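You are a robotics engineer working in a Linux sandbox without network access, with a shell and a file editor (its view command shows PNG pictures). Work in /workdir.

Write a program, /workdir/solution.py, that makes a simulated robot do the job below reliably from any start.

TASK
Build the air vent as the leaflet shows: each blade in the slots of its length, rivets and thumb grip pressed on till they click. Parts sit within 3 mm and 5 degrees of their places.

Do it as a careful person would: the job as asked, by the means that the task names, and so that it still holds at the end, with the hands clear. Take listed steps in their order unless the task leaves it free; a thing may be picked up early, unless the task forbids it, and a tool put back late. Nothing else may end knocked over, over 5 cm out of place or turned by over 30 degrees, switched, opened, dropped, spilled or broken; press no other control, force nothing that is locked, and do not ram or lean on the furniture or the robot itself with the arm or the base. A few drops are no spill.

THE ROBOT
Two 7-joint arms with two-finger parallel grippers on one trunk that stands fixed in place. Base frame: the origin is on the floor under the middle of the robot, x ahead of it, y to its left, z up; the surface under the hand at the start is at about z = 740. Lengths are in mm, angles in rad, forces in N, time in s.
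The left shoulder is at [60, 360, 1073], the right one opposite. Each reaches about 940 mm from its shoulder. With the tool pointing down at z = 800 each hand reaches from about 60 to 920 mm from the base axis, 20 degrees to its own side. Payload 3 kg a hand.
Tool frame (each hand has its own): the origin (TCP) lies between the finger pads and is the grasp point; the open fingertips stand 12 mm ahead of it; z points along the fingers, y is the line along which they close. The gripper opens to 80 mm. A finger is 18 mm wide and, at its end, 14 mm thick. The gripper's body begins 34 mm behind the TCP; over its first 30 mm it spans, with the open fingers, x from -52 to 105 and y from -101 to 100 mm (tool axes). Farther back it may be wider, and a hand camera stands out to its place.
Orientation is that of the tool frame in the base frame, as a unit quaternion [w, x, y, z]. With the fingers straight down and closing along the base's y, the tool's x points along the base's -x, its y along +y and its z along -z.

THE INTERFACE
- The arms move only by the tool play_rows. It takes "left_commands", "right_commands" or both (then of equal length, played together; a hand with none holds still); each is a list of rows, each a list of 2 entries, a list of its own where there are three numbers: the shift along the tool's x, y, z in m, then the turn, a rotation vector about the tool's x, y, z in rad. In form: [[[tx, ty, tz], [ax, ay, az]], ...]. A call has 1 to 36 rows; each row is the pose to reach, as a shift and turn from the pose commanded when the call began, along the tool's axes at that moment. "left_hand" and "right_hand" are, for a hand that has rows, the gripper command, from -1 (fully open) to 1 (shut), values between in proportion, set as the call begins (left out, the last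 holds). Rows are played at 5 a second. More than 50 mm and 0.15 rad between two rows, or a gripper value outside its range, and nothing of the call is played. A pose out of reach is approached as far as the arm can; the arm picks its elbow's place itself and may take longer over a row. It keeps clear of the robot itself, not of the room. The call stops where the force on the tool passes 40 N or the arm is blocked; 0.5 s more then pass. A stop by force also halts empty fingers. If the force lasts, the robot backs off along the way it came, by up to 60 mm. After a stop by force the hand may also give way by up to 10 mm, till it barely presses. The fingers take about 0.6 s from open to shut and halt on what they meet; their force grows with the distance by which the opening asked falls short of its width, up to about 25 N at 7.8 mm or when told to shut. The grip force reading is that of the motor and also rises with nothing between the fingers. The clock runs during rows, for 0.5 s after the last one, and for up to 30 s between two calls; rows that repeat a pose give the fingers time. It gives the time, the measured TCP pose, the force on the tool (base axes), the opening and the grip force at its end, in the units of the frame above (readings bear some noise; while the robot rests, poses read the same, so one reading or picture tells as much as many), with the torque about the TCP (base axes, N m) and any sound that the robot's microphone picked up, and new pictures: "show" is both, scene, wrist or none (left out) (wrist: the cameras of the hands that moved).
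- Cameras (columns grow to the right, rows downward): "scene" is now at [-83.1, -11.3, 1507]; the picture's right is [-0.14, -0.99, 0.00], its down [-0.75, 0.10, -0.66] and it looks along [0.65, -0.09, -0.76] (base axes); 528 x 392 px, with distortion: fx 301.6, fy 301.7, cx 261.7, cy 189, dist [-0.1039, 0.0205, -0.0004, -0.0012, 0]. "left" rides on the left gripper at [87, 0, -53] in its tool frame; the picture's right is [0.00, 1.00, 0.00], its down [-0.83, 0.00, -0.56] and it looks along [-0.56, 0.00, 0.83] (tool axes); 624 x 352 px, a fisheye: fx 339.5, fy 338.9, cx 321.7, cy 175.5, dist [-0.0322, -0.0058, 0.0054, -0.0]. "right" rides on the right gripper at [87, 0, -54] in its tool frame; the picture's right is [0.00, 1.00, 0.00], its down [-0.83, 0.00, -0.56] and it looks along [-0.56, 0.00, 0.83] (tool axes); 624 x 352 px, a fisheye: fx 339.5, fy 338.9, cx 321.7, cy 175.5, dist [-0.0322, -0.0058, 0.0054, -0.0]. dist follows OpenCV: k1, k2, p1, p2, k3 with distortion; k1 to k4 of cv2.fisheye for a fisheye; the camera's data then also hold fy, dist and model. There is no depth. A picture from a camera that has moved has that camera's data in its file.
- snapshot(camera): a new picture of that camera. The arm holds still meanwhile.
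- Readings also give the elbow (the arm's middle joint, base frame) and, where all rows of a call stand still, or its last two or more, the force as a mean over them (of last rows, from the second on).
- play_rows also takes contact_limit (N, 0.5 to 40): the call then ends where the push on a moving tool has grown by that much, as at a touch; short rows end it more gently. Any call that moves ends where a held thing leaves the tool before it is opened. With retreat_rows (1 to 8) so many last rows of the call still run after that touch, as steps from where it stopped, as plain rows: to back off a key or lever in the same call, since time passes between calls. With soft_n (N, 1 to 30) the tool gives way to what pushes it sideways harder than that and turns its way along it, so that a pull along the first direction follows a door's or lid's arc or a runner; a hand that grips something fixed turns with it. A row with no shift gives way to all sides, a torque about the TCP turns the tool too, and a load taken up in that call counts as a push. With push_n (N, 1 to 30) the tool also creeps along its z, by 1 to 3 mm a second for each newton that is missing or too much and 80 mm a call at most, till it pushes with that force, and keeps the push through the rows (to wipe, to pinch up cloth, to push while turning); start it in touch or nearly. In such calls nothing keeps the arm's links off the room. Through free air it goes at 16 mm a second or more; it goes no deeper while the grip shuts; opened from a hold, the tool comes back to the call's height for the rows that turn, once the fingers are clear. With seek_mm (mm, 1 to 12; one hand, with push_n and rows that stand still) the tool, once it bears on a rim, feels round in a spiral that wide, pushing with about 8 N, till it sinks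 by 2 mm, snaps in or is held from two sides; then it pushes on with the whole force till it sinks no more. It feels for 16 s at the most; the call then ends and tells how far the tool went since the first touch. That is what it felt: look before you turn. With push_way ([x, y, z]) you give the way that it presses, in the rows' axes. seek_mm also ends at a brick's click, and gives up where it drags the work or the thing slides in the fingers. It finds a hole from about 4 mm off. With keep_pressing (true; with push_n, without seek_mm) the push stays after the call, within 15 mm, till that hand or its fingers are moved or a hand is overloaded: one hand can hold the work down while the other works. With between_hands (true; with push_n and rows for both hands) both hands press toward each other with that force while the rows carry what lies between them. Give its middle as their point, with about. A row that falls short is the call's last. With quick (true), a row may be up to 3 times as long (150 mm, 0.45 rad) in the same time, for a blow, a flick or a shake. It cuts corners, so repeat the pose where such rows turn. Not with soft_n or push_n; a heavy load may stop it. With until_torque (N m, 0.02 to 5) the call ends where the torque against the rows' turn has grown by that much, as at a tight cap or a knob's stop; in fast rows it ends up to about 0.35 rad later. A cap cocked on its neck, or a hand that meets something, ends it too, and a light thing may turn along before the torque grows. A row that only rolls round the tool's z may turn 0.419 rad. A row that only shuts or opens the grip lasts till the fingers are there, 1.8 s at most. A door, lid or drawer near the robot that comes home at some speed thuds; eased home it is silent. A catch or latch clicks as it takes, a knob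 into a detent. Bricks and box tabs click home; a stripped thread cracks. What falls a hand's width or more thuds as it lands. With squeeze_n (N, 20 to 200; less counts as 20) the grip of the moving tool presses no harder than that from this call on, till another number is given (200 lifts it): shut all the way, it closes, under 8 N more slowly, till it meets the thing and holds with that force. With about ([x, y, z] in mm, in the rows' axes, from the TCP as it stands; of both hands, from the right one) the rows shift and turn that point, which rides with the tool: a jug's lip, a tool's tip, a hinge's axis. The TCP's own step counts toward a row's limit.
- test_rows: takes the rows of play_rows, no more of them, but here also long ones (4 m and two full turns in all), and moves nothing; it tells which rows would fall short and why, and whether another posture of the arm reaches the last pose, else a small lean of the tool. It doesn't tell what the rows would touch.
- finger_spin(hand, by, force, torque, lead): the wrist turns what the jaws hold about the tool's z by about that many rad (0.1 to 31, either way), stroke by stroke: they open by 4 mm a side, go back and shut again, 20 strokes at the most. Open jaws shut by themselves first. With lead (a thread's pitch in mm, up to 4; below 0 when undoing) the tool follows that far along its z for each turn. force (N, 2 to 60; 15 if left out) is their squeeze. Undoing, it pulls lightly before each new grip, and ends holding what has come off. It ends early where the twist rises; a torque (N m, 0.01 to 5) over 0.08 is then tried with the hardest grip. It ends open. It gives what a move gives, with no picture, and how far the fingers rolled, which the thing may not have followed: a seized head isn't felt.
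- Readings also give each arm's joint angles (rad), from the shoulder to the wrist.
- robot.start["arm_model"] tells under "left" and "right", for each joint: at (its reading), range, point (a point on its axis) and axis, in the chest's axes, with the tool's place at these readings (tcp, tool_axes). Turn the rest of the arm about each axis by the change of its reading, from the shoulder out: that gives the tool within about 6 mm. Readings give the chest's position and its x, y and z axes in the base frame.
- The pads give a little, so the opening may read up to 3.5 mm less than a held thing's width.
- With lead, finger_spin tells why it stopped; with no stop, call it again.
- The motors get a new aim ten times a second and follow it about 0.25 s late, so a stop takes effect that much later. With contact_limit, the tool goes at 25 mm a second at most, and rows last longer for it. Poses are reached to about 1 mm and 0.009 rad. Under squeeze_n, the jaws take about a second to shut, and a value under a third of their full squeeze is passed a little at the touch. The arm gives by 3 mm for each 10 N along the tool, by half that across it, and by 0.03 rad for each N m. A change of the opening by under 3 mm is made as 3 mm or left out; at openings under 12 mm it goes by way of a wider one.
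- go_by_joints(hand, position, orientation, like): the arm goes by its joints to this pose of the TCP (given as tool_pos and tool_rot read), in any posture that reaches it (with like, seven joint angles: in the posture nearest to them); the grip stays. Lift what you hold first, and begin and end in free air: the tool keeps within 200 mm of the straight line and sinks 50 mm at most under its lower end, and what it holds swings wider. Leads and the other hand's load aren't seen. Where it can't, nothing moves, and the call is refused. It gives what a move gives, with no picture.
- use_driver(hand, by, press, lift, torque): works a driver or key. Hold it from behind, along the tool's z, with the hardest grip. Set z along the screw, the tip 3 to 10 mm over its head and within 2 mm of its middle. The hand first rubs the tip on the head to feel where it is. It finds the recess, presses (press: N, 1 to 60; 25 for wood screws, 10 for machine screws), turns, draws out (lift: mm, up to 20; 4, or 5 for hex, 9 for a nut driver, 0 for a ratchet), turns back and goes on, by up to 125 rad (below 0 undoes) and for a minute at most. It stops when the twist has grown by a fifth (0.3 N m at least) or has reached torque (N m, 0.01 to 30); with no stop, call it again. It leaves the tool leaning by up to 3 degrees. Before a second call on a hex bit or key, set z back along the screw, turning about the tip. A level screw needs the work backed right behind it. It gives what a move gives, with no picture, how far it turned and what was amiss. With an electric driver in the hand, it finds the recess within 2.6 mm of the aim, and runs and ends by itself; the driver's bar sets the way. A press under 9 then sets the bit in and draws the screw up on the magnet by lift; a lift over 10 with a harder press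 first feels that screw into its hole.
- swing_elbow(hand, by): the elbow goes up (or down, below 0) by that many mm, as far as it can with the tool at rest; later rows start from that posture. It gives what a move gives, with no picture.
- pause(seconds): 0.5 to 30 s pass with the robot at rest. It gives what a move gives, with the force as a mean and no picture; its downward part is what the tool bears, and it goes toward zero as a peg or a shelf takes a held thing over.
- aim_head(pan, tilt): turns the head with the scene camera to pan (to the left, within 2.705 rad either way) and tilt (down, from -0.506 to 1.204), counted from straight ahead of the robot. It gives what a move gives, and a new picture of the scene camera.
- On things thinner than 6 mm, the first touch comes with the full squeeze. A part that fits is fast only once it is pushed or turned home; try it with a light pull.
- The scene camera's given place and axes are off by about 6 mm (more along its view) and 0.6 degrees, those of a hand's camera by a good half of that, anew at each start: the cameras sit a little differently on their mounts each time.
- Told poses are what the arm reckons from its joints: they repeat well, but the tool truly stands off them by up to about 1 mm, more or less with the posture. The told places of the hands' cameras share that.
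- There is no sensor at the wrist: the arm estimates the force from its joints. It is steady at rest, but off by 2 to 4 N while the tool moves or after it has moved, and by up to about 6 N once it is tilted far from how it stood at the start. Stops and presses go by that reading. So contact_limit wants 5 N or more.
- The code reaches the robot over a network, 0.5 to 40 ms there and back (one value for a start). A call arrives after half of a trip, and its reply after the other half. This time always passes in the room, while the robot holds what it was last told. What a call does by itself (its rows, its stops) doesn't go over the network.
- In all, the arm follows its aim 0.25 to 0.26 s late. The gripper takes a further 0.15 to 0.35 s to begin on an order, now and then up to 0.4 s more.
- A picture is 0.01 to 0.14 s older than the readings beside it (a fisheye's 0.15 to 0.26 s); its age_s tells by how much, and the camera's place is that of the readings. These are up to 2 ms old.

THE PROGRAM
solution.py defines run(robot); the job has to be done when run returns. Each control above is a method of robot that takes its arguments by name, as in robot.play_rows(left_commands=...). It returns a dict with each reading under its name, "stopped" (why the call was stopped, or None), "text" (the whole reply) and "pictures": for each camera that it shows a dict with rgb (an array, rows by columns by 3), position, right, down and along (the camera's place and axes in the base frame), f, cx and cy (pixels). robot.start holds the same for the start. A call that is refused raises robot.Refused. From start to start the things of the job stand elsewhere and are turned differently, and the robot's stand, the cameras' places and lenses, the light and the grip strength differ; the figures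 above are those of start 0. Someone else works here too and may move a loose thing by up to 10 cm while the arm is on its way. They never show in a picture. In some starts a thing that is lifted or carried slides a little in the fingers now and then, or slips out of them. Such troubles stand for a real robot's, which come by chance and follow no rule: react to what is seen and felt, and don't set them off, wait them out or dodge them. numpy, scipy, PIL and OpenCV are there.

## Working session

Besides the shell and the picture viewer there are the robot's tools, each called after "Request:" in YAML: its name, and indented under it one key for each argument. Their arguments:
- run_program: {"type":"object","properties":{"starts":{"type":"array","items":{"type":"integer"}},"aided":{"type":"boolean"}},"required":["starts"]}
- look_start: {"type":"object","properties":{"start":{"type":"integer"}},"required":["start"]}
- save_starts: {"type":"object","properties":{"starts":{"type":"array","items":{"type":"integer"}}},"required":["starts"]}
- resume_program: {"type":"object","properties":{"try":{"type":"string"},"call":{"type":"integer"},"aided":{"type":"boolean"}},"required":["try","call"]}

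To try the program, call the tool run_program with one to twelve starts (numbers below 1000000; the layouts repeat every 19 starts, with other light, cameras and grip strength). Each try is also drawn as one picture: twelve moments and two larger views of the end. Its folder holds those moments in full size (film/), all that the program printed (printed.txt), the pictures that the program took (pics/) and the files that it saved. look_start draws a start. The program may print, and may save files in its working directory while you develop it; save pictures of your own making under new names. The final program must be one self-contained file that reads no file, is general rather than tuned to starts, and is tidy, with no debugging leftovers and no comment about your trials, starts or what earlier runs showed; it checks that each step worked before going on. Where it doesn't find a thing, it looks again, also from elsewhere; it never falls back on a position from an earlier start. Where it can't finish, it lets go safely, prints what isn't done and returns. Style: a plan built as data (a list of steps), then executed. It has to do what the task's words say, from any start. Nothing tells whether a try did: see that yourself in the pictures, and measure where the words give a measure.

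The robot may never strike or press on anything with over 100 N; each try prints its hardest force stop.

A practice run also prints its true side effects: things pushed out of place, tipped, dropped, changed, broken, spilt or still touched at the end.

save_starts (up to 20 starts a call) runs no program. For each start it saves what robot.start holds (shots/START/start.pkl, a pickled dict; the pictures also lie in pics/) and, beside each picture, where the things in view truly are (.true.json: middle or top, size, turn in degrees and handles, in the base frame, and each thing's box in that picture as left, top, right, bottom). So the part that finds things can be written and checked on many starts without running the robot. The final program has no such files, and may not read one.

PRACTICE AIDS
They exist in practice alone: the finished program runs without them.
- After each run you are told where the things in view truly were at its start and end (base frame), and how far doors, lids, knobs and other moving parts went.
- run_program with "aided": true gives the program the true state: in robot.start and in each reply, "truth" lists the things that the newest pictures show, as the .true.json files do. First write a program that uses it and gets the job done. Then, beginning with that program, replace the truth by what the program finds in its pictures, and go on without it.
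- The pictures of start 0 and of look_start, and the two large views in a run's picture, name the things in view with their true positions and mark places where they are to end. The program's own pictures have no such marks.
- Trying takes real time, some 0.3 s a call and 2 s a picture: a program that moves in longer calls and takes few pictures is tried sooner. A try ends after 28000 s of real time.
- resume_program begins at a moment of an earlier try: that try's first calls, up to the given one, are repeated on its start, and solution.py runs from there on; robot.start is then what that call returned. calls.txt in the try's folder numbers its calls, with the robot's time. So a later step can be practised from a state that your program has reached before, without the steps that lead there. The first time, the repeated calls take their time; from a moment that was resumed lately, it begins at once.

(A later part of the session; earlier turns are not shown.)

```bash
cd /workdir && cat dev/src/65_eyes*; cat dev/build.sh dev/rec.py dev/lg.sh dev/ed.py dev/e6.py
```

```text
# ---------------------------------------------------------------- finding and measuring things

LOOSE = ((RAIL, 2), (GRIP, 1), (RIVET, 4))
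IN_FINGERS = (1.5, 0.15, 0.7, 0.003, 0.7, 0.003)
ARM_ERROR = (1, 1, 1, 0.003, 0.003, 0.003)
IN_SEAT = (0.5, 0.3, 0.2, 0.01, 0.002, 0.004)
SEEN = 0.45


def levelled(place, like):
    """place, but as high and as level as the pose like."""
    spin = place[:3, :3] @ like[:3, :3].T
    return flat(*place[:2, 3], like[2, 3], heading(spin[:, 0])) @ pose(axes=like[:3, :3])


class Eyes:
    """Looks through the hands' cameras and keeps the bench's things where they are seen."""

    def __init__(self, bench):
        self.bench = bench

    # -- taking views

    def look(self, hand):
        other = self.bench.other(hand)
        return hand.look([hand_blocks(other.opening).at(other.pose), other.links()])

    def viewpoints(self, hand, points, distance, pitch=-0.3, unlike=(), holder=None):
        """Costs, poses and postures from which the hand's camera sees the points, the best first.

        unlike lists views to differ from; holder is a hand whose load is to be seen from the side on its way down.
        """
        bench, other = self.bench, self.bench.other(hand)
        ways = np.array(list(itertools.product(np.arange(16) * np.pi / 8, (-0.55, -0.3, 0, 0.25, 0.5), (1, 1.25, 1.6))))
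        tools = np.array([viewing_pose(points.mean(axis=0), distance * far, yaw, tilt) for yaw, tilt, far in ways])
        joints, room = hand.arm.solve(tools)
        cameras = tools @ CAMERA_MOUNT
        cost = (np.abs(ways[:, 1] - pitch) + 2 * (ways[:, 2] - 1) + 0.08 * np.abs(joints - hand.joints).sum(axis=1)
                + 2 * np.maximum(0.3 - room, 0))
        for view in unlike:
            cost += 1.5 * np.maximum(tools[:, :3, 1] @ view.tool.pose[:3, 1], 0)
        swept = []
        if holder:
            cost += 3 * (1 - np.abs(cameras[:, :3, 2] @ holder.pose[:3, 1]))
            swept = [holder.body().at(shift(z=-HOVER)).grown(3)]
        screens = Blocks.join([*(thing.blocks for thing in bench.all(LEAFLET)), HAND_BODY.at(other.pose), other.links(),
                               *([HAND_BODY.at(lifted(holder.pose, -HOVER / 2))] if holder else [])])
        options = []
        for k in np.nonzero((room > 0.05) & (bench.gaps(hand, joints, tools, swept) > TRAVEL_GAP + 2))[0]:
            hidden = screens.hide(cameras[k, :3, 3], points).mean()
            if hidden < 0.5:
                options.append((cost[k] + 4 * hidden, tools[k], joints[k]))
        return sorted(options, key=lambda option: option[0])

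    def post(self, hands, points, distance, **wishes):
        """Sends the best placed of the hands to where it sees the points, and gives that hand."""
        options = [(*option, hand) for hand in hands for option in self.viewpoints(hand, points, distance, **wishes)[:4]]
        for _, tool, joints, hand in sorted(options, key=lambda option: option[0]):
            if self.bench.route(hand, tool, joints):
                self.bench.travel(hand, tool, joints)
                if hand.opening < WIDE_OPEN - 5:
                    hand.fingers(WIDE_OPEN)
                return hand
        return None

    def views_of(self, target, distance, count, hands=None, pitch=-0.3):
        """Views of a place from different sides."""
        hands = hands or self.bench.free_hands
        nearest = min(hands, key=lambda hand: np.linalg.norm(hand.arm.shoulder - target))
        if np.linalg.norm(self.bench.other(nearest).pose[:3, 3] - target) < 350:
            self.bench.park(self.bench.other(nearest))
        points, views = target + 12 * np.array([X + Z, Z - X, Y + Z, Z - Y]), []
        for _ in range(count):
            hand = (self.post([nearest], points, distance, pitch=pitch, unlike=views)
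                    or self.post(hands, points, 1.5 * distance, pitch=pitch, unlike=views))
            if not hand:
                raise Trouble('there is no place to look from')
            views.append(self.look(hand))
        return views

    def watcher(self, holder):
        """Posts the other hand where it sees the holder's load from the side; gives it, if there is such a place."""
        load = holder.load
        points = carry(lifted(load.pose, -HOVER / 2), load.kind.outline.points[::len(load.kind.outline.points) // 25])
        return self.post([self.bench.other(holder)], points, 160 + 0.6 * load.kind.size, pitch=0.25, holder=holder)

    def overview(self):
        """Views of the whole table."""
        views = []
        for hand in self.bench.free_hands:
            self.bench.park(self.bench.other(hand))
            for x, y, z, pitch in ((470, 0.8, 1080, 0.05), (450, 0.8, 1060, -0.4), (520, 0.15, 1060, -0.3)):
                try:
                    self.bench.travel(hand, tool_pose((x, y * hand.arm.shoulder[1], z), 0, pitch))
                except Trouble:
                    continue
                views.append(self.look(hand))
        return views

    # -- fitting things to views

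    def sightings(self, thing, chain, views):
        bench = self.bench
        others = [*bench.lying([thing]), *(hand.load.blocks for hand in bench.hands if hand.load not in (None, thing))]
        screens = [Blocks.join(others)] if others else []
        return [Sighting(view, thing.kind.outline, chain, thing.kind.blocks, [view.screens, *screens]) for view in views]

    def refine(self, thing, views, reach):
        """Fits a lying thing to the views, within reach of where it is thought to be; gives its sightings."""
        swing = min(1.4 * reach / thing.kind.size, 0.6)
        guess = Guess(thing.pose, (reach, reach, 0.25, 0.001, 0.001, swing))
        sightings = self.sightings(thing, (guess,), views)
        nearest = min(np.linalg.norm(view.camera[:3, 3] - guess.pose[:3, 3]) for view in views)
        step = max(reach / 8, nearest / 260)
        scan(sightings, guess, spots(reach, step), spots(reach, step), [0], [0], [0], spots(swing, step / thing.kind.size))
        fit(sightings, [guess])
        thing.put(levelled(guess.pose, guess.prior), thing.base)
        return sightings

    def spot(self, thing, views, places, reach):
        """Puts the thing at whichever of the places the views bear out best; tells whether they do."""
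        before, results = thing.pose, []
        for place in places:
            thing.put(place, thing.base)
            sightings = self.refine(thing, views, reach)
            results.append((merit(sightings), support(sightings), thing.pose))
        _, share, place = max(results, key=lambda result: result[0])
        thing.put(place if share > SEEN else before, thing.base)
        return share > SEEN

    def plan(self, views, leave=(), middle=None, reach=0, cell=2.5):
        """A plan of the table, or of a part of it, with the known things covered."""
        bench = self.bench
        low, high = bench.ends
        if middle is not None:
            low, high = np.maximum(low, middle[:2] - reach), np.minimum(high, middle[:2] + reach)
        screens = [*(thing.blocks.grown(6) for thing in bench.all(LEAFLET)),
                   *(hand.load.blocks for hand in bench.hands if hand.load)]
        plan = Plan(views, low, high, cell, Blocks.join(screens) if screens else None)
        for blocks in bench.lying(leave):
            plan.cover(blocks.grown(4))
        return plan

    def inspect(self, thing):
        """Looks closely where the thing is thought to be, for any way that it may lie; tells whether it is there."""
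        kind, middle = thing.kind, thing.pose[:3, 3]
        views = self.views_of(middle, 140 + kind.size, 3 if kind is GRIP else 2, pitch=0 if kind is GRIP else -0.3)
        plan = self.plan(views, self.bench.family(thing), middle, kind.size + 45, 1.0 if kind.size < 30 else 2.5)
        finds = [plan.find(kind, rest) for rest in kind.rests]
        places = [place for score, place in finds if score > max(0.25, max(score for score, _ in finds) - 0.25)]
        if kind not in (FRAME, RACK, RAIL, RIVET):
            places += [pose(place[:3, 3]) @ HALF_TURN @ pose(axes=place[:3, :3]) for place in places]
        before = thing.pose
        thing.sure = self.spot(thing, views, [before, *places], 3 + kind.size / 20)
        if thing.sure and apart(before, thing.pose)[0] > 5:
            thing.put(thing.pose, None)
        return thing.sure

    def locate(self, thing):
        """Finds a lying thing: where it was, else round about, else anywhere on the table."""
        before, base = thing.pose, thing.base
        if self.inspect(thing):
            return
        for reach in (130 + thing.kind.size, 2000):
            views = self.overview() if reach > 1000 else self.views_of(before[:3, 3], 330, 2)
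            doubtful = [other for other in self.bench.all(thing.kind) if not other.sure]
            plan = self.plan(views, [*self.bench.family(thing), *doubtful], before[:3, 3], reach)
            for _ in range(3):
                score, place = max((plan.find(thing.kind, rest) for rest in thing.kind.rests), key=lambda find: find[0])
                if score < 0.3:
                    break
                thing.put(place, None)
                if self.inspect(thing):
                    return
                thing.put(before, base)
                plan.cover(thing.kind.blocks.at(place).grown(8))
        raise Trouble(f'the {thing.kind.name} is nowhere to be seen')

    def fit_load(self, holder, tool, views):
        """A guess at how the holder's load lies in its fingers, with its sightings; tool is the guess at the hand."""
        load, size = holder.load, holder.load.kind.size
        local = Guess(inverse(holder.grasp.tool), np.divide(IN_FINGERS, (1, 1, 1, 1, size, 1)))
        sightings = self.sightings(load, (tool, local), views)
        if any(view.chain[1] is not holder.mount for view in views):
            search(sightings, local, spots(8, 1.1), [0], spots(9, 1.1), [0], spots(min(0.6, 18 / size), 1.2 / size), [0])
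            holder.grasp = replace(holder.grasp, tool=inverse(local.prior))
        return local, sightings

    def fit_frame(self, views):
        """A guess at the frame, with its sightings."""
        frame = self.bench.frame
        frame.sure = self.spot(frame, views, [frame.pose], 3)
        if not frame.sure:
            raise Trouble('the frame is not where it was')
        guess = Guess(frame.pose, (3, 3, 1, 0.003, 0.003, 0.03))
        sightings = self.sightings(frame, (guess,), views)
        fit(sightings, [guess, *(view.tool for view in views[1:])], (2.5, 1.5))
        return guess, sightings

    def gauge_load(self, holder, views):
        """The pose of the holder's load, as the other hand sees it in its views."""
        tool = Guess(holder.pose, ARM_ERROR)
        local, sightings = self.fit_load(holder, tool, views)
        fit(sightings, [local, tool])
        if support(sightings) < SEEN:
            raise Trouble(f'the {holder.load.kind.name} does not show in the fingers')
        holder.load.local = local.pose
        return tool.pose @ local.pose

    def gauge_seat(self, holder, watcher, anchor):
        """Measures the holder's load; gives the pose of the anchor, which is the frame or a part in it."""
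        views = [self.look(hand) for hand in (holder, watcher) if hand]
        frame, sightings = self.fit_frame(views)
        local, held = self.fit_load(holder, views[0].tool, views)
        chain = (frame,)
        if anchor.base:
            chain += (Guess(anchor.local), Guess(np.eye(4), IN_SEAT))
            sightings += self.sightings(anchor, chain, views)
        fit(sightings + held, [*chain, local, *(view.tool for view in views[1:])])
        if support(held) < SEEN:
            raise Trouble(f'the {holder.load.kind.name} does not show in the fingers')
        holder.load.local = local.pose
        return placed(chain)

    def misfit(self, part, seat, hands):
        """How far a part that was let go is from its seat in the frame; it is put where it is seen."""
        views = [self.look(hand) for hand in hands if hand]
        frame, _ = self.fit_frame(views)
        lever = max(part.kind.size, 50)
        offset = Guess(np.eye(4), (0.4, 0.4, 0.5, 0.02, 0.4 / lever, 0.005))
        seen = self.sightings(part, (frame, Guess(seat), offset), views)
        search(seen, offset, spots(0.5, 0.5), spots(0.5, 0.5), np.arange(0, 10, 0.7), [0], spots(6, 1) / lever, [0])
        if support(seen) < SEEN:
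            return np.inf
        part.local = seat @ offset.pose
        corners = part.kind.blocks.corners().reshape(-1, 3)
        return np.linalg.norm(carry(offset.pose, corners) - corners, axis=1).max()

    # -- getting to know the table

    def chart_room(self, views):
        """Finds the walls and the leaflets."""
        bench = self.bench
        low, high = Plan(views, (160, -1100), (1300, 900), 5).table_ends()
        bench.room, bench.ends = walls(*(high - 8)), (low + 6, high - 10)
        plan = Plan(views, *bench.ends, 4)
        bench.things = [thing for thing in bench.things if thing.kind is not LEAFLET]
        foot, before = Blocks.of(((4, -208, 0), (24, 208, 0))), Blocks.of(((-14, -228, 0), (6, 228, 0)))
        for _ in range(2):
            score, place = plan.match('pale', foot, before, spots(0.25, 0.02))
            if score > 0.6:
                guess = Guess(place @ LEAFLET.rests[0], (FREE, FREE, 1, FIRM, FIRM, FREE))
                sightings = [Sighting(view, LEAFLET.outline, (guess,), screens=[view.screens]) for view in views]
                scan(sightings, guess, spots(8, 1.5), spots(24, 2), [0], [0], [0], spots(0.02, 0.01))
                fit(sightings, [guess], (5, 3, 2))
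                bench.things.append(Thing(LEAFLET, guess.pose))
                plan.cover(LEAFLET.blocks.at(guess.pose).grown(10))

    def chart(self, plan, wanted):
        """Adds the best finds of the plan till there are so many things of each kind."""
        for kind, count in wanted:
            while len(self.bench.all(kind)) < count:
                score, place = plan.find(kind, kind.rests[0])
                if score < 0.4:
                    break
                self.bench.things.append(Thing(kind, place))
                plan.cover(kind.blocks.at(place).grown(40 if kind is RACK else 8))

    def calibrate(self, hand, views):
        """Finds how the camera truly sits, from the hand's open fingers and, if that is known, the frame."""
        fingers = finger_outline(hand.opening)
        offset, told = Guess(np.eye(4), (FREE,) * 6), Guess(hand.told_mount)
        hand.mount.pose = told.pose
        scan([Sighting(view, fingers.at(inverse(told.pose)), (view.tool, told, offset)) for view in views[:2]], offset,
             spots(7, 0.6), spots(7, 0.6), spots(13, 1.0), [0], [0], [0])
        hand.mount.pose = told.pose @ inverse(offset.pose)
        sightings, free = [Sighting(view, fingers, (view.tool,)) for view in views], [hand.mount]
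        for frame in self.bench.all(FRAME):
            self.refine(frame, views, 9)
            guess = Guess(frame.pose, (FREE, FREE, 0.3, FIRM, FIRM, FREE))
            sightings += self.sightings(frame, (guess,), views)
            free += [guess, *(view.tool for view in views)]
        fit(sightings, free, (5, 3.5, 2.5, 1.5, 1.5))
        return support(sightings)

    def survey(self):
        """Calibrates the cameras and charts the room and the things."""
        bench = self.bench
        bench.things, bench.clutter = [thing for thing in bench.things if thing.kind is LEAFLET], []
        views = self.overview()
        for hand in bench.hands:
            self.calibrate(hand, [view for view in views if view.chain[1] is hand.mount])
        self.chart_room(views)
        self.chart(self.plan(views, cell=4), ((FRAME, 1), (RACK, 1), (STAND, 1)))
        if not bench.all(FRAME):
            raise Trouble('the frame is nowhere to be seen')
        for hand in bench.hands[::-1]:
            bench.park(bench.other(hand))
            if self.calibrate(hand, self.views_of(bench.frame.pose[:3, 3], 240, 3, [hand])) < 0.6:
                raise Trouble(f'the {hand.side} camera\'s pictures do not fit the frame')
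        bench.frame.sure = True
        self.chart_room(views)
        bench.things = [thing for thing in bench.things if thing.kind in (LEAFLET, FRAME)]
        plan = self.plan(views)
        self.chart(plan, ((RACK, 1), (STAND, 1)))
        bench.clutter = plan.clutter()
        for blocks in bench.clutter:
            plan.cover(blocks.grown(5))
        self.chart(plan, LOOSE)
        if not bench.all(RACK):
            raise Trouble('the blade rack is nowhere to be seen')

    def sort_blades(self):
        """Tells the blades in the rack apart by where their ends show."""
        (rack,), kinds = self.bench.all(RACK), list(BLADES.values())
        self.bench.things = [thing for thing in self.bench.things if thing.kind not in kinds]
        blades = [Thing(kinds[-1], shift(0, row, 18), rack, sure=True) for row in RACK_ROWS]
        self.bench.things += blades
        views = self.views_of(rack.pose[:3, 3], 220, 4)
        rack.sure = self.spot(rack, views, [rack.pose], 7)
        if not rack.sure:
            self.locate(rack)
            raise Trouble('the blade rack was not where it had been')
        scores = np.zeros((len(blades), len(kinds)))
        for (i, blade), (k, kind) in itertools.product(enumerate(blades), enumerate(kinds)):
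            ends = kind.outline.only((np.abs(kind.outline.points[:, 0]) > kind.size - 11.5))
            guess = Guess(blade.local, (3, 1, 1, FIRM, FIRM, FIRM))
            sightings = [Sighting(seen.view, ends, (Guess(rack.pose), guess), kind.blocks, seen.screens)
                         for seen in self.sightings(blade, (), views)]
            scores[i, k] = scan(sightings, guess, spots(2, 0.5), spots(0.8, 0.4), [0], [0], [0], [0])
        for i, k in zip(*linear_sum_assignment(-scores)):
            blades[i].kind = kinds[k]
        self.scores = scores
        if sum(kinds[row.argmax()] is blade.kind for row, blade in zip(scores, blades)) < len(blades) - 1:
            raise Trouble('the blades\' lengths do not show clearly')


#!/bin/bash
# usage: build.sh [experiment file [run state]]
cd /workdir
if [ -n "$1" ]; then cat dev/src/*.py dev/rec.py "$1" > solution.py; else cat dev/src/*.py > solution.py; fi
if [ -n "$2" ]; then python3 - "$2" "$3" >> solution.py <<'P'
import sys,zlib,base64
run,n=sys.argv[1],int(sys.argv[2]); m=[int(l.split()[1]) for l in open(f'runs/{run}/states.txt') if int(l.split()[0])==n][0]
print(f'\nRESUME = ({run!r}, {n}, {m}, {base64.b64encode(zlib.compress(open(f"runs/{run}/state_{n:04d}.pkl","rb").read()))!r})'); print('resume at call',m,file=sys.stderr)
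P
fi
cat dev/src/*.py > dev/lib.py
python3 -m py_compile solution.py && wc -l solution.py


# ---- development wrapper
import pickle, time, sys, os, traceback, io, zlib, base64
np.set_printoptions(suppress=True, precision=2, linewidth=200)
class Rec:
    def __init__(s, robot, n=0):
        s.r = robot; s.start = robot.start; s.Refused = robot.Refused; s.f = open('calls.pkl', 'wb'); s.n = n; s.last = s.read = robot.start; s.refused = 0; s.readn = n
        pickle.dump(('start', {}, s.slim(robot.start)), s.f)
    def slim(s, rep):
        rep = dict(rep)
        if rep.get('pictures'):
            rep['pictures'] = {k: {**p, 'rgb': cv2.imencode('.png', np.asarray(p['rgb']), [cv2.IMWRITE_PNG_COMPRESSION, 1])[1]} for k, p in rep['pictures'].items()}
        return rep
    def __getattr__(s, name):
        def call(**kw):
            s.n += 1
            try: rep = getattr(s.r, name)(**kw)
            except s.Refused as e:
                pickle.dump((name, kw, str(e)), s.f); s.f.flush(); log('REFUSED', name, e); s.refused += 1; raise
            pickle.dump((name, kw, s.slim(rep)), s.f); s.f.flush(); s.last = rep
            if 'left_width' in rep: s.read = rep; s.readn = s.n - s.refused
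            more = extra(rep['text']) if name != 'snapshot' else []
            if more: log('>>', name, ' | '.join(m[:110] for m in more), [rep[h + '_ft_force'] for h in ('left', 'right')])
            return rep
        return call
def extra(text):
    return [l for l in text.split('head pan, tilt')[-1].split('\n')[1:] if l.strip() and not l.startswith('stops so far')]
DEV = dict(robot=None, log=None, depth=0)
def log(*a):
    print(DEV['robot'].n, ' ' * DEV['depth'], *a, file=DEV['log'], flush=True)
def brief(x):
    if isinstance(x, Thing): return x.kind.name + '@' + brief(x.pose)
    if isinstance(x, Hand): return x.side
    if isinstance(x, Fitting): return x.name
    if isinstance(x, Hold): return f'{x.hand.side} cost {x.cost:.1f} w{x.grasp.width} {brief(x.tool)} tilt {np.arccos(np.clip(-x.tool[2, 2], -1, 1)):.2f}'
    if isinstance(x, np.ndarray) and x.shape == (4, 4): return f'({x[0,3]:.1f},{x[1,3]:.1f},{x[2,3]:.1f} {np.degrees(heading(x[:3,0])):.1f})'
    if isinstance(x, (float, np.floating)): return f'{x:.2f}'
    if isinstance(x, (bool, np.bool_, int, str)): return str(x)
    return ''
def traced(cls, name, after=None):
    f = getattr(cls, name)
    def g(self, *a, **k):
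        if not after: log(name, *[brief(x) for x in a])
        DEV['depth'] += 1
        try: r = f(self, *a, **k)
        except Trouble as e:
            if not hasattr(e, 'told'): e.told = 1; log('TROUBLE in', name, e)
            raise
        finally: DEV['depth'] -= 1
        if after: log(name, after(self, r, *a, **k))
        return r
    setattr(cls, name, g)
SUP = []
def instrument():
    global support
    plain = support
    def support(s):
        v = plain(s); SUP.append(f'{v:.2f}/{sum(len(x.found) for x in s)}'); return v
    def sups():
        out = ' '.join(SUP); SUP.clear(); return out
    def slip(h): return (lambda d: np.r_[d[:3, 3], 1e3 * Rotation.from_matrix(h.load.local[:3, :3] @ h.grasp.tool[:3, :3]).as_rotvec()].round(1))(h.load.local - inverse(h.grasp.tool))
    for n in ('pick', 'hand_over', 'put_down', 'insert', 'slide', 'tamp', 'recover'): traced(Builder, n)
    traced(Eyes, 'locate')
    traced(Eyes, 'spot', lambda s, r, t, *a: f'{r} {brief(t)} {sups()}')
    traced(Eyes, 'calibrate', lambda s, r, h, v: f'{h.side} {sups()} {h.mount.offset() * [1, 1, 1, 1e3, 1e3, 1e3]}')
    traced(Eyes, 'gauge_load', lambda s, r, h, v: f'{brief(r)} slip {slip(h)} {sups()}')
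    traced(Eyes, 'gauge_seat', lambda s, r, h, w, a: f'{brief(w)} {brief(r)} slip {slip(h)} {sups()}')
    traced(Eyes, 'misfit', lambda s, r, p, seat, hs: f'{r:.2f} {(step_between(seat, p.local) * [1, 1, 1, 1e3, 1e3, 1e3]).round(1)} {sups()}')
    traced(Eyes, 'survey', lambda s, r: '; '.join(brief(t) for t in s.bench.things) + str(s.bench.ends))
    traced(Eyes, 'sort_blades', lambda s, r: str([t.kind.name.split()[1] for t in s.bench.things if 'mm' in t.kind.name]) + str(np.sort(s.scores, axis=1)[:, -2:].T).replace('\n', ''))
    traced(Builder, 'lower', lambda s, r, h, g, f: f'{(step_between(g, h.pose) * [1, 1, 1, 1e3, 1e3, 1e3]).round(1)} click {h.clicked} force {h.force} width {h.opening}')
    advance = Builder.advance
    def saving(self, f):
        r = DEV['robot']
        with open(f'state_{r.n:04d}.pkl', 'wb') as out: Saver(out).dump((self, FITTINGS.index(f)))
        with open('states.txt', 'a') as out: print(r.n, r.readn, mark(r.read), file=out)
        return advance(self, f)
    Builder.advance = saving
CLASSES = (Builder, Bench, Eyes, Hand, Arm, Thing, Guess, Blocks, Grasp)
def fixtures():
    kinds = [FRAME, RAIL, RIVET, GRIP, RACK, STAND, LEAFLET, *BLADES.values()]
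    return {'robot': DEV['robot'], **{f'k{i}': k for i, k in enumerate(kinds)}, **{f'g{i}.{j}': g for i, k in enumerate(kinds) for j, g in enumerate(k.grasps)},
            **{f'f{i}': f for i, f in enumerate(FITTINGS)}, **{c.__name__: c for c in CLASSES}}
class Saver(pickle.Pickler):
    def __init__(s, f): super().__init__(f); s.ids = {id(v): k for k, v in fixtures().items()}
    def persistent_id(s, o): return s.ids.get(id(o))
class Loader(pickle.Unpickler):
    def persistent_load(s, k): return fixtures()[k]
def mark(rep): return str([rep.get(k) for k in ('left_tool_pos', 'right_tool_pos', 'left_joint angles', 'right_joint angles')]).replace(' ', '')
RESUME = None
plain_run = run
def run(robot):
    global Builder, PLAN
    DEV['log'] = open('log.txt', 'w'); DEV['robot'] = robot = Rec(robot, RESUME[2] if RESUME else 0); instrument(); t0 = time.time()
    log('BEGIN', RESUME and RESUME[:3], mark(robot.start))
    try:
        if RESUME:
            builder, k = Loader(io.BytesIO(zlib.decompress(base64.b64decode(RESUME[3])))).load()
            PLAN = PLAN[3 + k:]; Builder = lambda r: builder
        plain_run(robot)
    except Exception:
        log(traceback.format_exc()); raise
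    finally:
        log('END real', round(time.time() - t0), 'cpu', round(time.process_time()), 'sim', robot.last.get('time_s'))
#!/bin/bash
# lg.sh run from to
awk -v a=${2:-0} -v b=${3:-99999} '$1>=a && $1<=b' /workdir/runs/$1/log.txt | grep -v 'spot True frame' | sed -e 's/stopped in row \([0-9]*\) (\(.\)[a-z]* hand): the force on the tool changed[^[]*/touch \1 \2 /' -e 's/  */ /g' -e 's/black //; s/ mm blade//g' | cut -c1-${4:-170}
import glob
def sub(a,b,n=1):
    fs=[f for f in sorted(glob.glob('/workdir/dev/src/*.py'))+['/workdir/dev/rec.py'] if a in open(f).read()]
    assert len(fs)==1,(fs,a)
    s=open(fs[0]).read(); assert n==0 or s.count(a)==n,(s.count(a),a); open(fs[0],'w').write(s.replace(a,b))
def cut(a,z,b):
    """replace from a up to (not including) z"""
    fs=[f for f in sorted(glob.glob('/workdir/dev/src/*.py')) if a in open(f).read()]
    assert len(fs)==1,(fs,a)
    s=open(fs[0]).read(); assert s.count(a)==1,a; i=s.index(a); j=s.index(z,i+1) if z else len(s); open(fs[0],'w').write(s[:i]+b+s[j:])
plain_push = Hand.push
def push(self, *a, **k):
    z = self.pose[:3, 3]; plain_push(self, *a, **k); log('push', a, k, z, self.pose[:3, 3], self.force, self.stopped)
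Hand.push = push
```

```bash
cd /workdir && ls runs | tail -5; dev/lg.sh 018_start4 478 560 200; cat dev/rp.py | head -70
```

```text
014_start1
015_start1
016_start1
017_start4
018_start4
478 BEGIN ('012_start4', 478, 478) [[430.3,360.1,1220.0],[668.3,-78.7,798.9],[-0.246,-0.604,0.182,2.255,0.103,1.484,-0.103],[0.295,0.75,0.15,1.709,-0.157,0.695,0.841]]
478 hand_over right cost 0.0 w5.4 (360.0,0.0,805.0 -90.0) tilt 0.79 left cost 0.0 w13 (0.0,0.0,9.6 180.0) tilt 0.00
483 gauge_load (360.6,16.6,811.6 -89.8) slip [ -0.5 0. -0. 0. -10.9 -0.1] 0.89/50 0.90/50 0.89/50
487 gauge_load (360.0,16.8,810.9 -89.8) slip [ -0.2 0. 0.2 0. -23.8 -0.1] 0.88/102 0.89/101 0.89/102
494 insert left cost 0.1 w13 (599.8,-10.5,778.6 93.5) tilt 0.00 rivet at the wide end of the first keeper rail
502 gauge_seat right (633.4,57.2,758.2 -116.4) slip [-1. 0.1 0.4 -0.5 15.9 -0. ] 0.52/78 0.77/119 0.83/117
508 gauge_seat right (633.6,57.5,758.4 -116.4) slip [-1.1 0.1 0.6 -0.9 28.5 0. ] 0.75/119 0.76/118 0.76/116
513 gauge_seat right (633.7,57.2,758.4 -116.5) slip [-0.7 0.1 0.3 -0.4 22.7 -0. ] 0.38/97 0.79/115 0.78/113
515 >> play_rows touch 35 l [[1.0, -0.2, -0.4], [-1.5, 1.0, -2.4]]
516 push (16,) {'rows': 8} [599.8 -9.6 780. ] [600.4 -10.1 779.2] [-4.4 3.9 15.5] None
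517 >> play_rows heard: snap [[-7.1, 5.6, 24.4], [-1.5, 1.0, -2.5]]
517 push (24,) {'rows': 8} [600.4 -10.1 779.2] [600.4 -10.4 778.2] [-7.1 5.6 24.4] None
517 lower [-1.1 0.5 -0.3 -1.7 -2.9 0.7] click True force [-7.1 5.6 24.4] width 10.8
525 misfit 0.81 [ 0.3 0.2 0.7 -1.6 -0.1 0. ] 0.84/89 0.92/74 0.92/74
525 locate rivet@(516.0,-204.0,746.5 -165.0)
532 spot True rivet@(516.5,-203.7,746.5 -161.3) 0.88/187 0.87/187 0.47/184
532 pick right cost 10.0 w13 (516.5,-203.7,755.0 -71.3) tilt 0.20 rivet@(516.5,-203.7,746.5 -161.3)
535 spot True rivet@(516.1,-203.3,746.5 -160.9) 0.98/97
540 put_down right cost 4.6 w13 (360.0,-200.0,756.5 180.0) tilt 0.20
543 >> play_rows touch 19 r [[1.0, -0.3, -0.5], [-1.2, -1.2, 0.3]]
547 locate rivet@(359.8,-200.2,746.3 85.2)
553 spot True rivet@(359.1,-201.4,746.3 85.4) 0.90/188 0.87/189 0.48/184
553 pick left cost 4.3 w5.4 (343.8,-201.4,753.9 -179.8) tilt 0.00 rivet@(359.1,-201.4,746.3 85.4)
558 spot True rivet@(359.9,-201.4,746.3 85.0) 0.87/95
"""replay a recorded run from a saved state with the present library; capture sightings at each support() call"""
from dv import *
import io
class Stop(BaseException): pass
class Replay:
    class Refused(Exception): pass
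    def __init__(s,run,n,stop):
        s.cs=calls(run); s.start=s.cs[0][2]; s.n=n; s.stop=stop
        l=open(f'/workdir/runs/{run}/log.txt').readline().split(); s.off=int(l[0]) if l[1]=='BEGIN' else 0
    def __getattr__(s,name):
        def call(**kw):
            if s.n>=s.stop or s.n+1-s.off>=len(s.cs): raise Stop()
            s.n+=1; n,k,rep=s.cs[s.n-s.off]
            if n!=name: print('DIVERGED at',s.n,name,'recorded',n); raise Stop()
            if isinstance(rep,str): raise s.Refused(rep)
            return rep
        return call
def fixtures(robot):
    kinds = [FRAME, RAIL, RIVET, GRIP, RACK, STAND, LEAFLET, *BLADES.values()]
    return {'robot': robot, **{f'k{i}': k for i, k in enumerate(kinds)}, **{f'g{i}.{j}': g for i, k in enumerate(kinds) for j, g in enumerate(k.grasps)},
            **{f'f{i}': f for i, f in enumerate(FITTINGS)}, **{c.__name__: c for c in (Builder, Bench, Eyes, Hand, Arm, Thing, Guess, Blocks, Grasp)}}
def state(run,n,robot):
    class Loader(pickle.Unpickler):
        def persistent_load(s,k): return fixtures(robot)[k]
    return Loader(open(f'/workdir/runs/{run}/state_{n:04d}.pkl','rb')).load()
def replay(run,stop,begin=None,k=2,pad=25):
    """returns builder and list of (call, support, [overlay images], sightings) since the last state at or before begin"""
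    ns=sorted(int(f[-8:-4]) for f in glob.glob(f'/workdir/runs/{run}/state_*.pkl')); ns=[n for n in ns if n<=(stop-1 if begin is None else begin)]
    robot=Replay(run,ns[-1] if ns else 0,stop); got=[]; plain=lib.support
    def sup(S):
        v=plain(S); vs=list({id(s.view):s.view for s in S}.values())
        got.append((robot.n,v,[overlay([s for s in S if s.view is w],k,pad=pad) for w in vs],S)); return v
    lib.support=sup
    try:
        if ns: b,i=state(run,ns[-1],robot); plan=PLAN[3+i:]
        else: b=Builder(robot); plan=PLAN
        for t,a,args in plan: carry_out(b,a,args)
    except Stop: pass
    lib.support=plain
    return b,got
def show(ims,f='pics/a.png',h=420,width=1600):
    ims=[cv2.resize(i,None,fx=min(h/i.shape[0],width/2/i.shape[1]),fy=min(h/i.shape[0],width/2/i.shape[1]),interpolation=cv2.INTER_AREA) for i in ims]
    rows=[[]]
    for i in ims:
        if sum(j.shape[1]+4 for j in rows[-1])+i.shape[1]>width: rows.append([])
        rows[-1].append(i)
    W=max(sum(j.shape[1]+4 for j in r) for r in rows); out=[]
    for r in rows:
        o=np.zeros((max(j.shape[0] for j in r)+4,W,3),np.uint8); x=0
        for j in r: o[:j.shape[0],x:x+j.shape[1]]=j; x+=j.shape[1]+4
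        out.append(o)
    save(np.vstack(out),'/workdir/'+f)
def readings(run,a,b,side):
    r=Replay(run,0,0)
    for i in range(a,b+1):
        n,kw,rep=r.cs[i-r.off]
        if isinstance(rep,dict) and f'{side}_width' in rep: print(i,n[:5],kw.get(f'{side}_hand',''),len(kw.get(f'{side}_commands',[])),rep[f'{side}_tool_pos'],rep[f'{side}_width'],rep[f'{side}_gripper_force'],rep[f'{side}_ft_force'],rep['time_s'])
def fits(run,stop,begin=None):
    """builder and list of (sightings, free) of each fit"""
    out=[]; plain=lib.fit
    def f(S,free,*a): plain(S,free,*a); out.append((S,free))
    lib.fit=f
    try: b,_=replay(run,stop,begin,k=1)
    finally: lib.fit=plain
    return b,out
def zoom(S,P,half=(25,25),k=8,g=0.65):
    v=S[0].view; im=overlay(S,k,crop=False,g=g)[::-1,::-1]; c=v.pixels(np.asarray(P,float))
    im=cv2.copyMakeBorder(im,*[100*k]*4,cv2.BORDER_CONSTANT); x,y=(int(c[i]+100-half[i])*k for i in (0,1))
    return im[y:y+2*half[1]*k,x:x+2*half[0]*k][::-1,::-1]
```

```bash
cd /workdir && cat dev/src/40_sight*
```

```text
# ---------------------------------------------------------------- seeing

FREE, FIRM = 1e3, 1e-4
TABLE_COLOUR = np.array([26, 42, 34], np.float32)
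COLOURS = ('table', 'pale', 'wood', 'red', 'black')


def ramp(value, low, high):
    return np.clip((value - low) / (high - low), 0, 1)


class Guess:
    """A pose and how far it may be off: along and about the axes that it is given in."""

    def __init__(self, value, spread=(FIRM,) * 6):
        self.pose = self.prior = value
        self.spread = np.array(spread, float)

    def move(self, step):
        self.pose = pose(self.pose[:3, 3] + step[:3], Rotation.from_rotvec(step[3:]).as_matrix() @ self.pose[:3, :3])

    def offset(self):
        return np.r_[self.pose[:3, 3] - self.prior[:3, 3],
                     Rotation.from_matrix(self.pose[:3, :3] @ self.prior[:3, :3].T).as_rotvec()]


def placed(chain):
    return functools.reduce(np.matmul, (guess.pose for guess in chain), np.eye(4))


class View:
    """A picture of a hand's camera, with the tool pose that it was taken from and the blocks that ride in it."""

    def __init__(self, picture, tool, mount, screens):
        self.rgb = np.asarray(picture['rgb'])
        self.smooth = cv2.GaussianBlur(self.rgb.astype(np.float32), (0, 0), 0.65)
        self.focal = np.array([picture['f'], picture['fy']])
        self.middle = np.array([picture['cx'], picture['cy']])
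        self.bend = np.r_[1, picture['dist']][::-1]
        self.tool = Guess(tool, (0.4, 0.4, 0.4, 0.0015, 0.0015, 0.0015))
        self.chain = (self.tool, mount)
        self.screens = screens

    @property
    def camera(self):
        return placed(self.chain)

    def pixels(self, points):
        local = carry(inverse(self.camera), points)
        radius = np.hypot(local[..., 0], local[..., 1]) + 1e-9
        angle = np.minimum(np.arctan2(radius, local[..., 2]), 1.3)
        return local[..., :2] * (angle * np.polyval(self.bend, angle ** 2) / radius)[..., None] * self.focal + self.middle

    def holds(self, pixels, border=4):
        return np.all((pixels > border) & (pixels < np.array(self.rgb.shape[1::-1]) - 1 - border), axis=-1)

    def sample(self, image, pixels):
        grid = pixels.astype(np.float32).reshape(len(pixels), -1, 2)
        values = cv2.remap(image, grid, None, cv2.INTER_LINEAR, borderMode=cv2.BORDER_REPLICATE)
        return values.reshape(*pixels.shape[:-1], -1)

    def across(self, points, along, outward):
        """The pixels of edge points, and the edges' outward normals in the picture."""
        pixels = self.pixels(points)
        normals = unit(self.pixels(points + 0.1 * along) - pixels)[..., ::-1] * (-1, 1)
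        side = ((self.pixels(points + 0.1 * outward) - pixels) * normals).sum(axis=-1, keepdims=True)
        return pixels, np.where(side < 0, -normals, normals)

    def slopes(self):
        """The picture's gradients along columns and rows, as shares of its brightness."""
        soft = cv2.GaussianBlur(self.smooth, (0, 0), 0.9)
        level = soft.mean(axis=2, keepdims=True) + 20
        return [np.ascontiguousarray(np.gradient(soft, axis=axis) / level) for axis in (1, 0)]

    def colours(self):
        """How much each pixel looks like each of the COLOURS, judged against the green of the table."""
        r, g, b = self.smooth.transpose(2, 0, 1)
        green = (g > 1.25 * r) & (g > b) & (g < 110) & (g > 12)
        even = self.smooth * (TABLE_COLOUR / np.median(self.smooth[green], axis=0) if green.any() else 1)
        near = [cv2.resize(cv2.GaussianBlur(image.astype(np.float32)[::4, ::4], (0, 0), 7), green.shape[::-1])
                for image in (even[..., 1] * green / TABLE_COLOUR[1], green)]
        r, g, b = even.transpose(2, 0, 1) * (near[1] + 0.02) / (near[0] + 0.02) + 1
        warmth, greenness = (r - b) / (r + b), (g - r) / (g + r)
        return np.stack([ramp(greenness, 0.03, 0.09) * ramp(g, 110, 85) * ramp(g, 16, 24) * ramp(g - b, -8, -2),
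                         ramp(np.minimum(r, b), 46, 70) * ramp(np.abs(warmth), 0.24, 0.16),
                         ramp(warmth, 0.14, 0.28) * ramp(r / g, 1.8, 1.55) * ramp(r, 22, 36),
                         ramp(r / g, 1.5, 1.8) * ramp(r, 22, 40),
                         np.maximum(ramp(g, 32, 22), ramp(greenness, 0.13, 0.06) * ramp(g, 80, 60)) * ramp(warmth, 0.3, 0.2)],
                        axis=-1).astype(np.float32)


class Sighting:
    """An outline in a view; chain places it, blocks are its own body and screens the other things in the way."""

    def __init__(self, view, outline, chain, blocks=None, screens=()):
        self.view, self.outline, self.chain, self.blocks, self.screens = view, outline, chain, blocks, list(screens)
        self.shown = self.found = self.marks = self.normals = self.strong = None

    def showing(self, own=True):
        """The part of the outline that the camera should see."""
        here, eye = placed(self.chain), self.view.camera[:3, 3]
        outline = self.outline.only(self.view.holds(self.view.pixels(carry(here, self.outline.points))))
        if own:
            outline = outline.only(outline.turned_to(carry(inverse(here), eye)))
        for screens in self.screens + ([self.blocks.grown(-0.45).at(here)] if own and self.blocks else []):
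            outline = outline.only(~screens.hide(eye, carry(here, outline.points)))
        return outline

    def measure(self, reach):
        """Finds each point's edge in the picture, within reach pixels."""
        self.shown = self.showing()
        if not len(self.shown.points):
            self.found = self.strong = np.zeros(0, bool)
            self.marks = self.normals = np.zeros((0, 2))
            return
        outline = self.shown.at(placed(self.chain))
        pixels, self.normals = self.view.across(outline.points, outline.along, outline.outward())
        spots = np.arange(-reach - 1, reach + 1.01, 0.25)
        grid = pixels[:, None] + spots[:, None] * self.normals[:, None]
        sideways = self.normals[:, None, ::-1] * (-1, 1)
        colours = np.mean([self.view.sample(self.view.smooth, grid + k * sideways) for k in (-1.2, 0, 1.2)], axis=0)
        fall, spots = colours[:, :-4] - colours[:, 4:], spots[2:-2]
        steep = np.where(outline.bright[:, None], fall.mean(axis=2), np.sqrt((fall ** 2).mean(axis=2)))
        share = steep / (colours[:, 2:-2].mean(axis=2) + 20)
        peaks = (steep[:, 1:-1] >= steep[:, :-2]) & (steep[:, 1:-1] > steep[:, 2:]) & (share[:, 1:-1] > 0.045)
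        worth = peaks * np.tanh(share[:, 1:-1] / 0.15) * np.exp(-0.5 * (spots[1:-1] / reach) ** 2)
        best, rows = worth.argmax(axis=1) + 1, np.arange(len(pixels))
        before, top, after = (steep[rows, best + k] for k in (-1, 0, 1))
        spot = spots[best] + 0.25 * np.clip(0.5 * (before - after) / (before - 2 * top + after - 1e-9), -1, 1)
        self.found, self.marks = worth.max(axis=1) > 0, pixels + spot[:, None] * self.normals
        self.strong = ramp(share[rows, best], 0.03, 0.09)

    def misses(self):
        points = carry(placed(self.chain), self.shown.points[self.found])
        return ((self.view.pixels(points) - self.marks[self.found]) * self.normals[self.found]).sum(axis=1)

    def borne_out(self):
        """How many of the points lie on clear edges of the picture."""
        distance = np.linalg.norm(carry(placed(self.chain), self.shown.points[self.found]) - self.view.camera[:3, 3], axis=1)
        return (self.strong[self.found] * (np.abs(self.misses()) < 0.8 + 70 / distance)).sum()

    def slopes(self, free):
        """How the misses change with each of the free guesses."""
        points = carry(placed(self.chain), self.shown.points[self.found])
        pixels = self.view.pixels(points)
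        pull = np.stack([((self.view.pixels(points + 0.01 * axis) - pixels) * self.normals[self.found]).sum(axis=1)
                         for axis in (X, Y, Z)], axis=1) / 0.01
        slopes = np.zeros((len(points), len(free), 6))
        for sign, chain in ((1, self.chain), (-1, self.view.chain)):
            for k, guess in enumerate(chain):
                if guess in free:
                    axes, middle = placed(chain[:k])[:3, :3], placed(chain[:k + 1])[:3, 3]
                    slopes[:, free.index(guess)] += sign * np.hstack([pull @ axes, np.cross(points - middle, pull) @ axes])
        return slopes.reshape(len(points), 6 * len(free))

    def agreement(self, poses):
        """How well the picture's edges bear out each of these poses of the chain's last guess."""
        poses = placed(self.chain[:-1]) @ poses
        rolls = np.ptp(poses[:, :3, :3], axis=0).max() > 0.5
        outline = self.showing(own=not rolls)
        outline = outline.only(np.random.default_rng(0).permutation(len(outline.points))[:700 if rolls else 220])
        if len(outline.points) < 8:
            return np.zeros(len(poses))
        scores = []
        for batch in np.array_split(poses, len(poses) // 500 + 1):
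            axes, middles = batch[:, :3, :3], batch[:, None, :3, 3]
            pixels, normals = self.view.across(outline.points @ axes.swapaxes(1, 2) + middles,
                                               outline.along @ axes.swapaxes(1, 2), outline.outward() @ axes.swapaxes(1, 2))
            rise = sum(self.view.sample(slope, pixels) * normals[..., k, None] for k, slope in enumerate(self.view.slopes))
            share = np.where(outline.bright, -rise.mean(axis=2), np.sqrt((rise ** 2).mean(axis=2)))
            shows = outline.turned_to(((self.view.camera[:3, 3] - middles) @ axes)[:, 0]) if rolls else np.ones(share.shape)
            scores.append((np.tanh(share / 0.15) * shows * self.view.holds(pixels)).sum(axis=1) / (shows.sum(axis=1) + 5))
        return np.concatenate(scores)


def support(sightings):
    """The share of the outlines that lies on edges of the pictures."""
    return sum(s.borne_out() for s in sightings) / max(sum(len(s.found) for s in sightings), 12)


def merit(sightings):
    """Points of the outlines that lie on edges of the pictures, less those that do not."""
    return sum(2 * s.borne_out() - len(s.found) for s in sightings)


def fit(sightings, free, reaches=(3.5, 2.5, 1.5, 1.5)):
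    """Moves the free guesses till the outlines lie on the pictures' edges."""
    trust = np.concatenate([guess.spread for guess in free]) ** -2.0
    for reach in reaches:
        for sighting in sightings:
            sighting.measure(reach)
        for _ in range(3):
            misses = np.concatenate([sighting.misses() for sighting in sightings])
            slopes = np.vstack([sighting.slopes(free) for sighting in sightings])
            weighted = slopes.T / (1 + (misses / (0.35 * reach)) ** 2)
            offsets = np.concatenate([guess.offset() for guess in free])
            steps = np.linalg.solve(weighted @ slopes + np.diag(trust), -weighted @ misses - trust * offsets)
            for guess, step in zip(free, steps.reshape(-1, 6)):
                guess.move(step)


def spots(reach, step):
    return np.arange(-np.floor(reach / step), np.floor(reach / step) + 1) * step


def scan(sightings, guess, *ranges):
    """Moves the guess to the best of a grid of steps, with one range of values for each of its six ways."""
    steps = np.stack(np.meshgrid(*ranges, indexing='ij'), axis=-1).reshape(-1, 6).astype(float)
    poses = np.tile(guess.pose, (len(steps), 1, 1))
    poses[:, :3, 3] += steps[:, :3]
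    poses[:, :3, :3] = Rotation.from_rotvec(steps[:, 3:]).as_matrix() @ guess.pose[:3, :3]
    scores = np.mean([sighting.agreement(poses) for sighting in sightings], axis=0)
    scores -= 0.004 * ((steps / (np.abs(steps).max(axis=0) + FIRM)) ** 2).sum(axis=1)
    guess.pose = poses[scores.argmax()]
    return scores.max()


def search(sightings, guess, *ranges):
    """Fits the guess where it is, unless a scan of the ranges finds a place that the pictures bear out far better."""
    start = guess.pose
    scan(sightings, guess, *ranges)
    guess.prior = found = guess.pose
    fit(sightings, [guess])
    there, guess.prior, guess.pose = support(sightings), start, start
    fit(sightings, [guess])
    if there > support(sightings) + 0.12:
        guess.prior = guess.pose = found
        fit(sightings, [guess])
        guess.prior = guess.pose


class Plan:
    """The table from above between two corners, pieced together from views; rows run along x."""

    def __init__(self, views, low, high, cell=2.5, screens=None):
        self.low, self.cell = np.array(low[:2], float), cell
        lines = [np.arange(a, b, cell) for a, b in zip(self.low, high)]
        self.points = np.stack(np.meshgrid(*lines, [TABLE + 7], indexing='ij'), axis=-1)[:, :, 0]
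        best = np.zeros(self.points.shape[:2])
        self.colours = np.zeros((*best.shape, len(COLOURS)), np.float32)
        coarse = self.points[::2, ::2]
        for view in views:
            eye, pixels = view.camera[:3, 3], view.pixels(self.points)
            blocks = Blocks.join([view.screens.grown(3), screens] if screens else [view.screens.grown(3)])
            hidden = np.float32(blocks.hide(eye, coarse.reshape(-1, 3))).reshape(coarse.shape[:2])
            merit = view.holds(pixels) * (cv2.resize(hidden, best.shape[::-1]) == 0) / np.linalg.norm(self.points - eye, axis=-1)
            self.colours[merit > best] = view.sample(view.colours, pixels)[merit > best]
            best = np.maximum(best, merit)
        self.open = best > 0

    def footprint(self, blocks, low, shape):
        image = np.zeros(shape, np.uint8)
        for corners in blocks.corners():
            cells = np.round((corners[:, 1::-1] - low[::-1]) / self.cell * 16).astype(np.int32)
            cv2.fillConvexPoly(image, cv2.convexHull(cells), 1, shift=4)
        return image > 0

    def cover(self, blocks):
        self.open &= ~self.footprint(blocks, self.low, self.open.shape)

    def layer(self, colour):
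        return self.colours[..., COLOURS.index(colour)] * self.open

    def match(self, colour, inside, around, yaws):
        """The best place for a shape of that colour with none of it around: its score (up to 1) and pose."""
        layer = self.layer(colour)
        if colour == 'wood':
            layer = cv2.morphologyEx(layer, cv2.MORPH_CLOSE, np.ones((round(18 / self.cell) | 1,) * 2))
        layer = np.where(self.open, layer, 0.1).astype(np.float32)
        half = int(np.linalg.norm(Blocks.join([inside, around]).corners()[..., :2], axis=-1).max() / self.cell) + 1
        best = (-1.0, np.eye(4))
        for yaw in yaws:
            core, near, ring = (self.footprint(blocks.at(turn(Z, yaw)), np.full(2, -half * self.cell), (2 * half + 1,) * 2)
                                for blocks in (inside, inside.grown(3), around))
            ring &= ~near
            scores = cv2.filter2D(layer, -1, np.float32(core / core.sum() - 1.5 * ring / ring.sum()),
                                  borderType=cv2.BORDER_CONSTANT)
            cell = np.unravel_index(scores.argmax(), scores.shape)
            best = max(best, (scores[cell], flat(*self.points[cell][:2], 0, yaw)), key=lambda entry: entry[0])
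        return best

    def find(self, kind, rest):
        """The best place for such a thing that lies so."""
        blocks = kind.blocks.at(rest)
        yaws = np.linspace(0, 2 * np.pi, int(max(24, kind.size)), endpoint=False)
        score, place = self.match(kind.colour, blocks, blocks.grown(9), yaws if kind in (FRAME, RIVET) else yaws[yaws < np.pi])
        return score, place @ rest

    def table_ends(self):
        """The low and high corner of what shows as table."""
        table = self.layer('table') > 0.5
        xs, ys = self.points[table.sum(axis=1) * self.cell > 90, 0, 0], self.points[0, table.sum(axis=0) * self.cell > 90, 1]
        return np.array([xs[0], ys[0]]), np.array([xs[-1], ys[-1]])

    def clutter(self, area=9000, height=45):
        """Blocks round the large patches that are neither table nor covered."""
        patches = cv2.morphologyEx(np.uint8(self.open & (self.layer('table') < 0.5)), cv2.MORPH_OPEN, np.ones((3, 3)))
        count, labels, stats, _ = cv2.connectedComponentsWithStats(patches)
        found = [self.points[labels == k] for k in range(1, count) if stats[k, cv2.CC_STAT_AREA] * self.cell ** 2 > area]
        return [Blocks.of(((*p.min(axis=0)[:2], TABLE), (*p.max(axis=0)[:2], TABLE + height), 4)) for p in found]
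```

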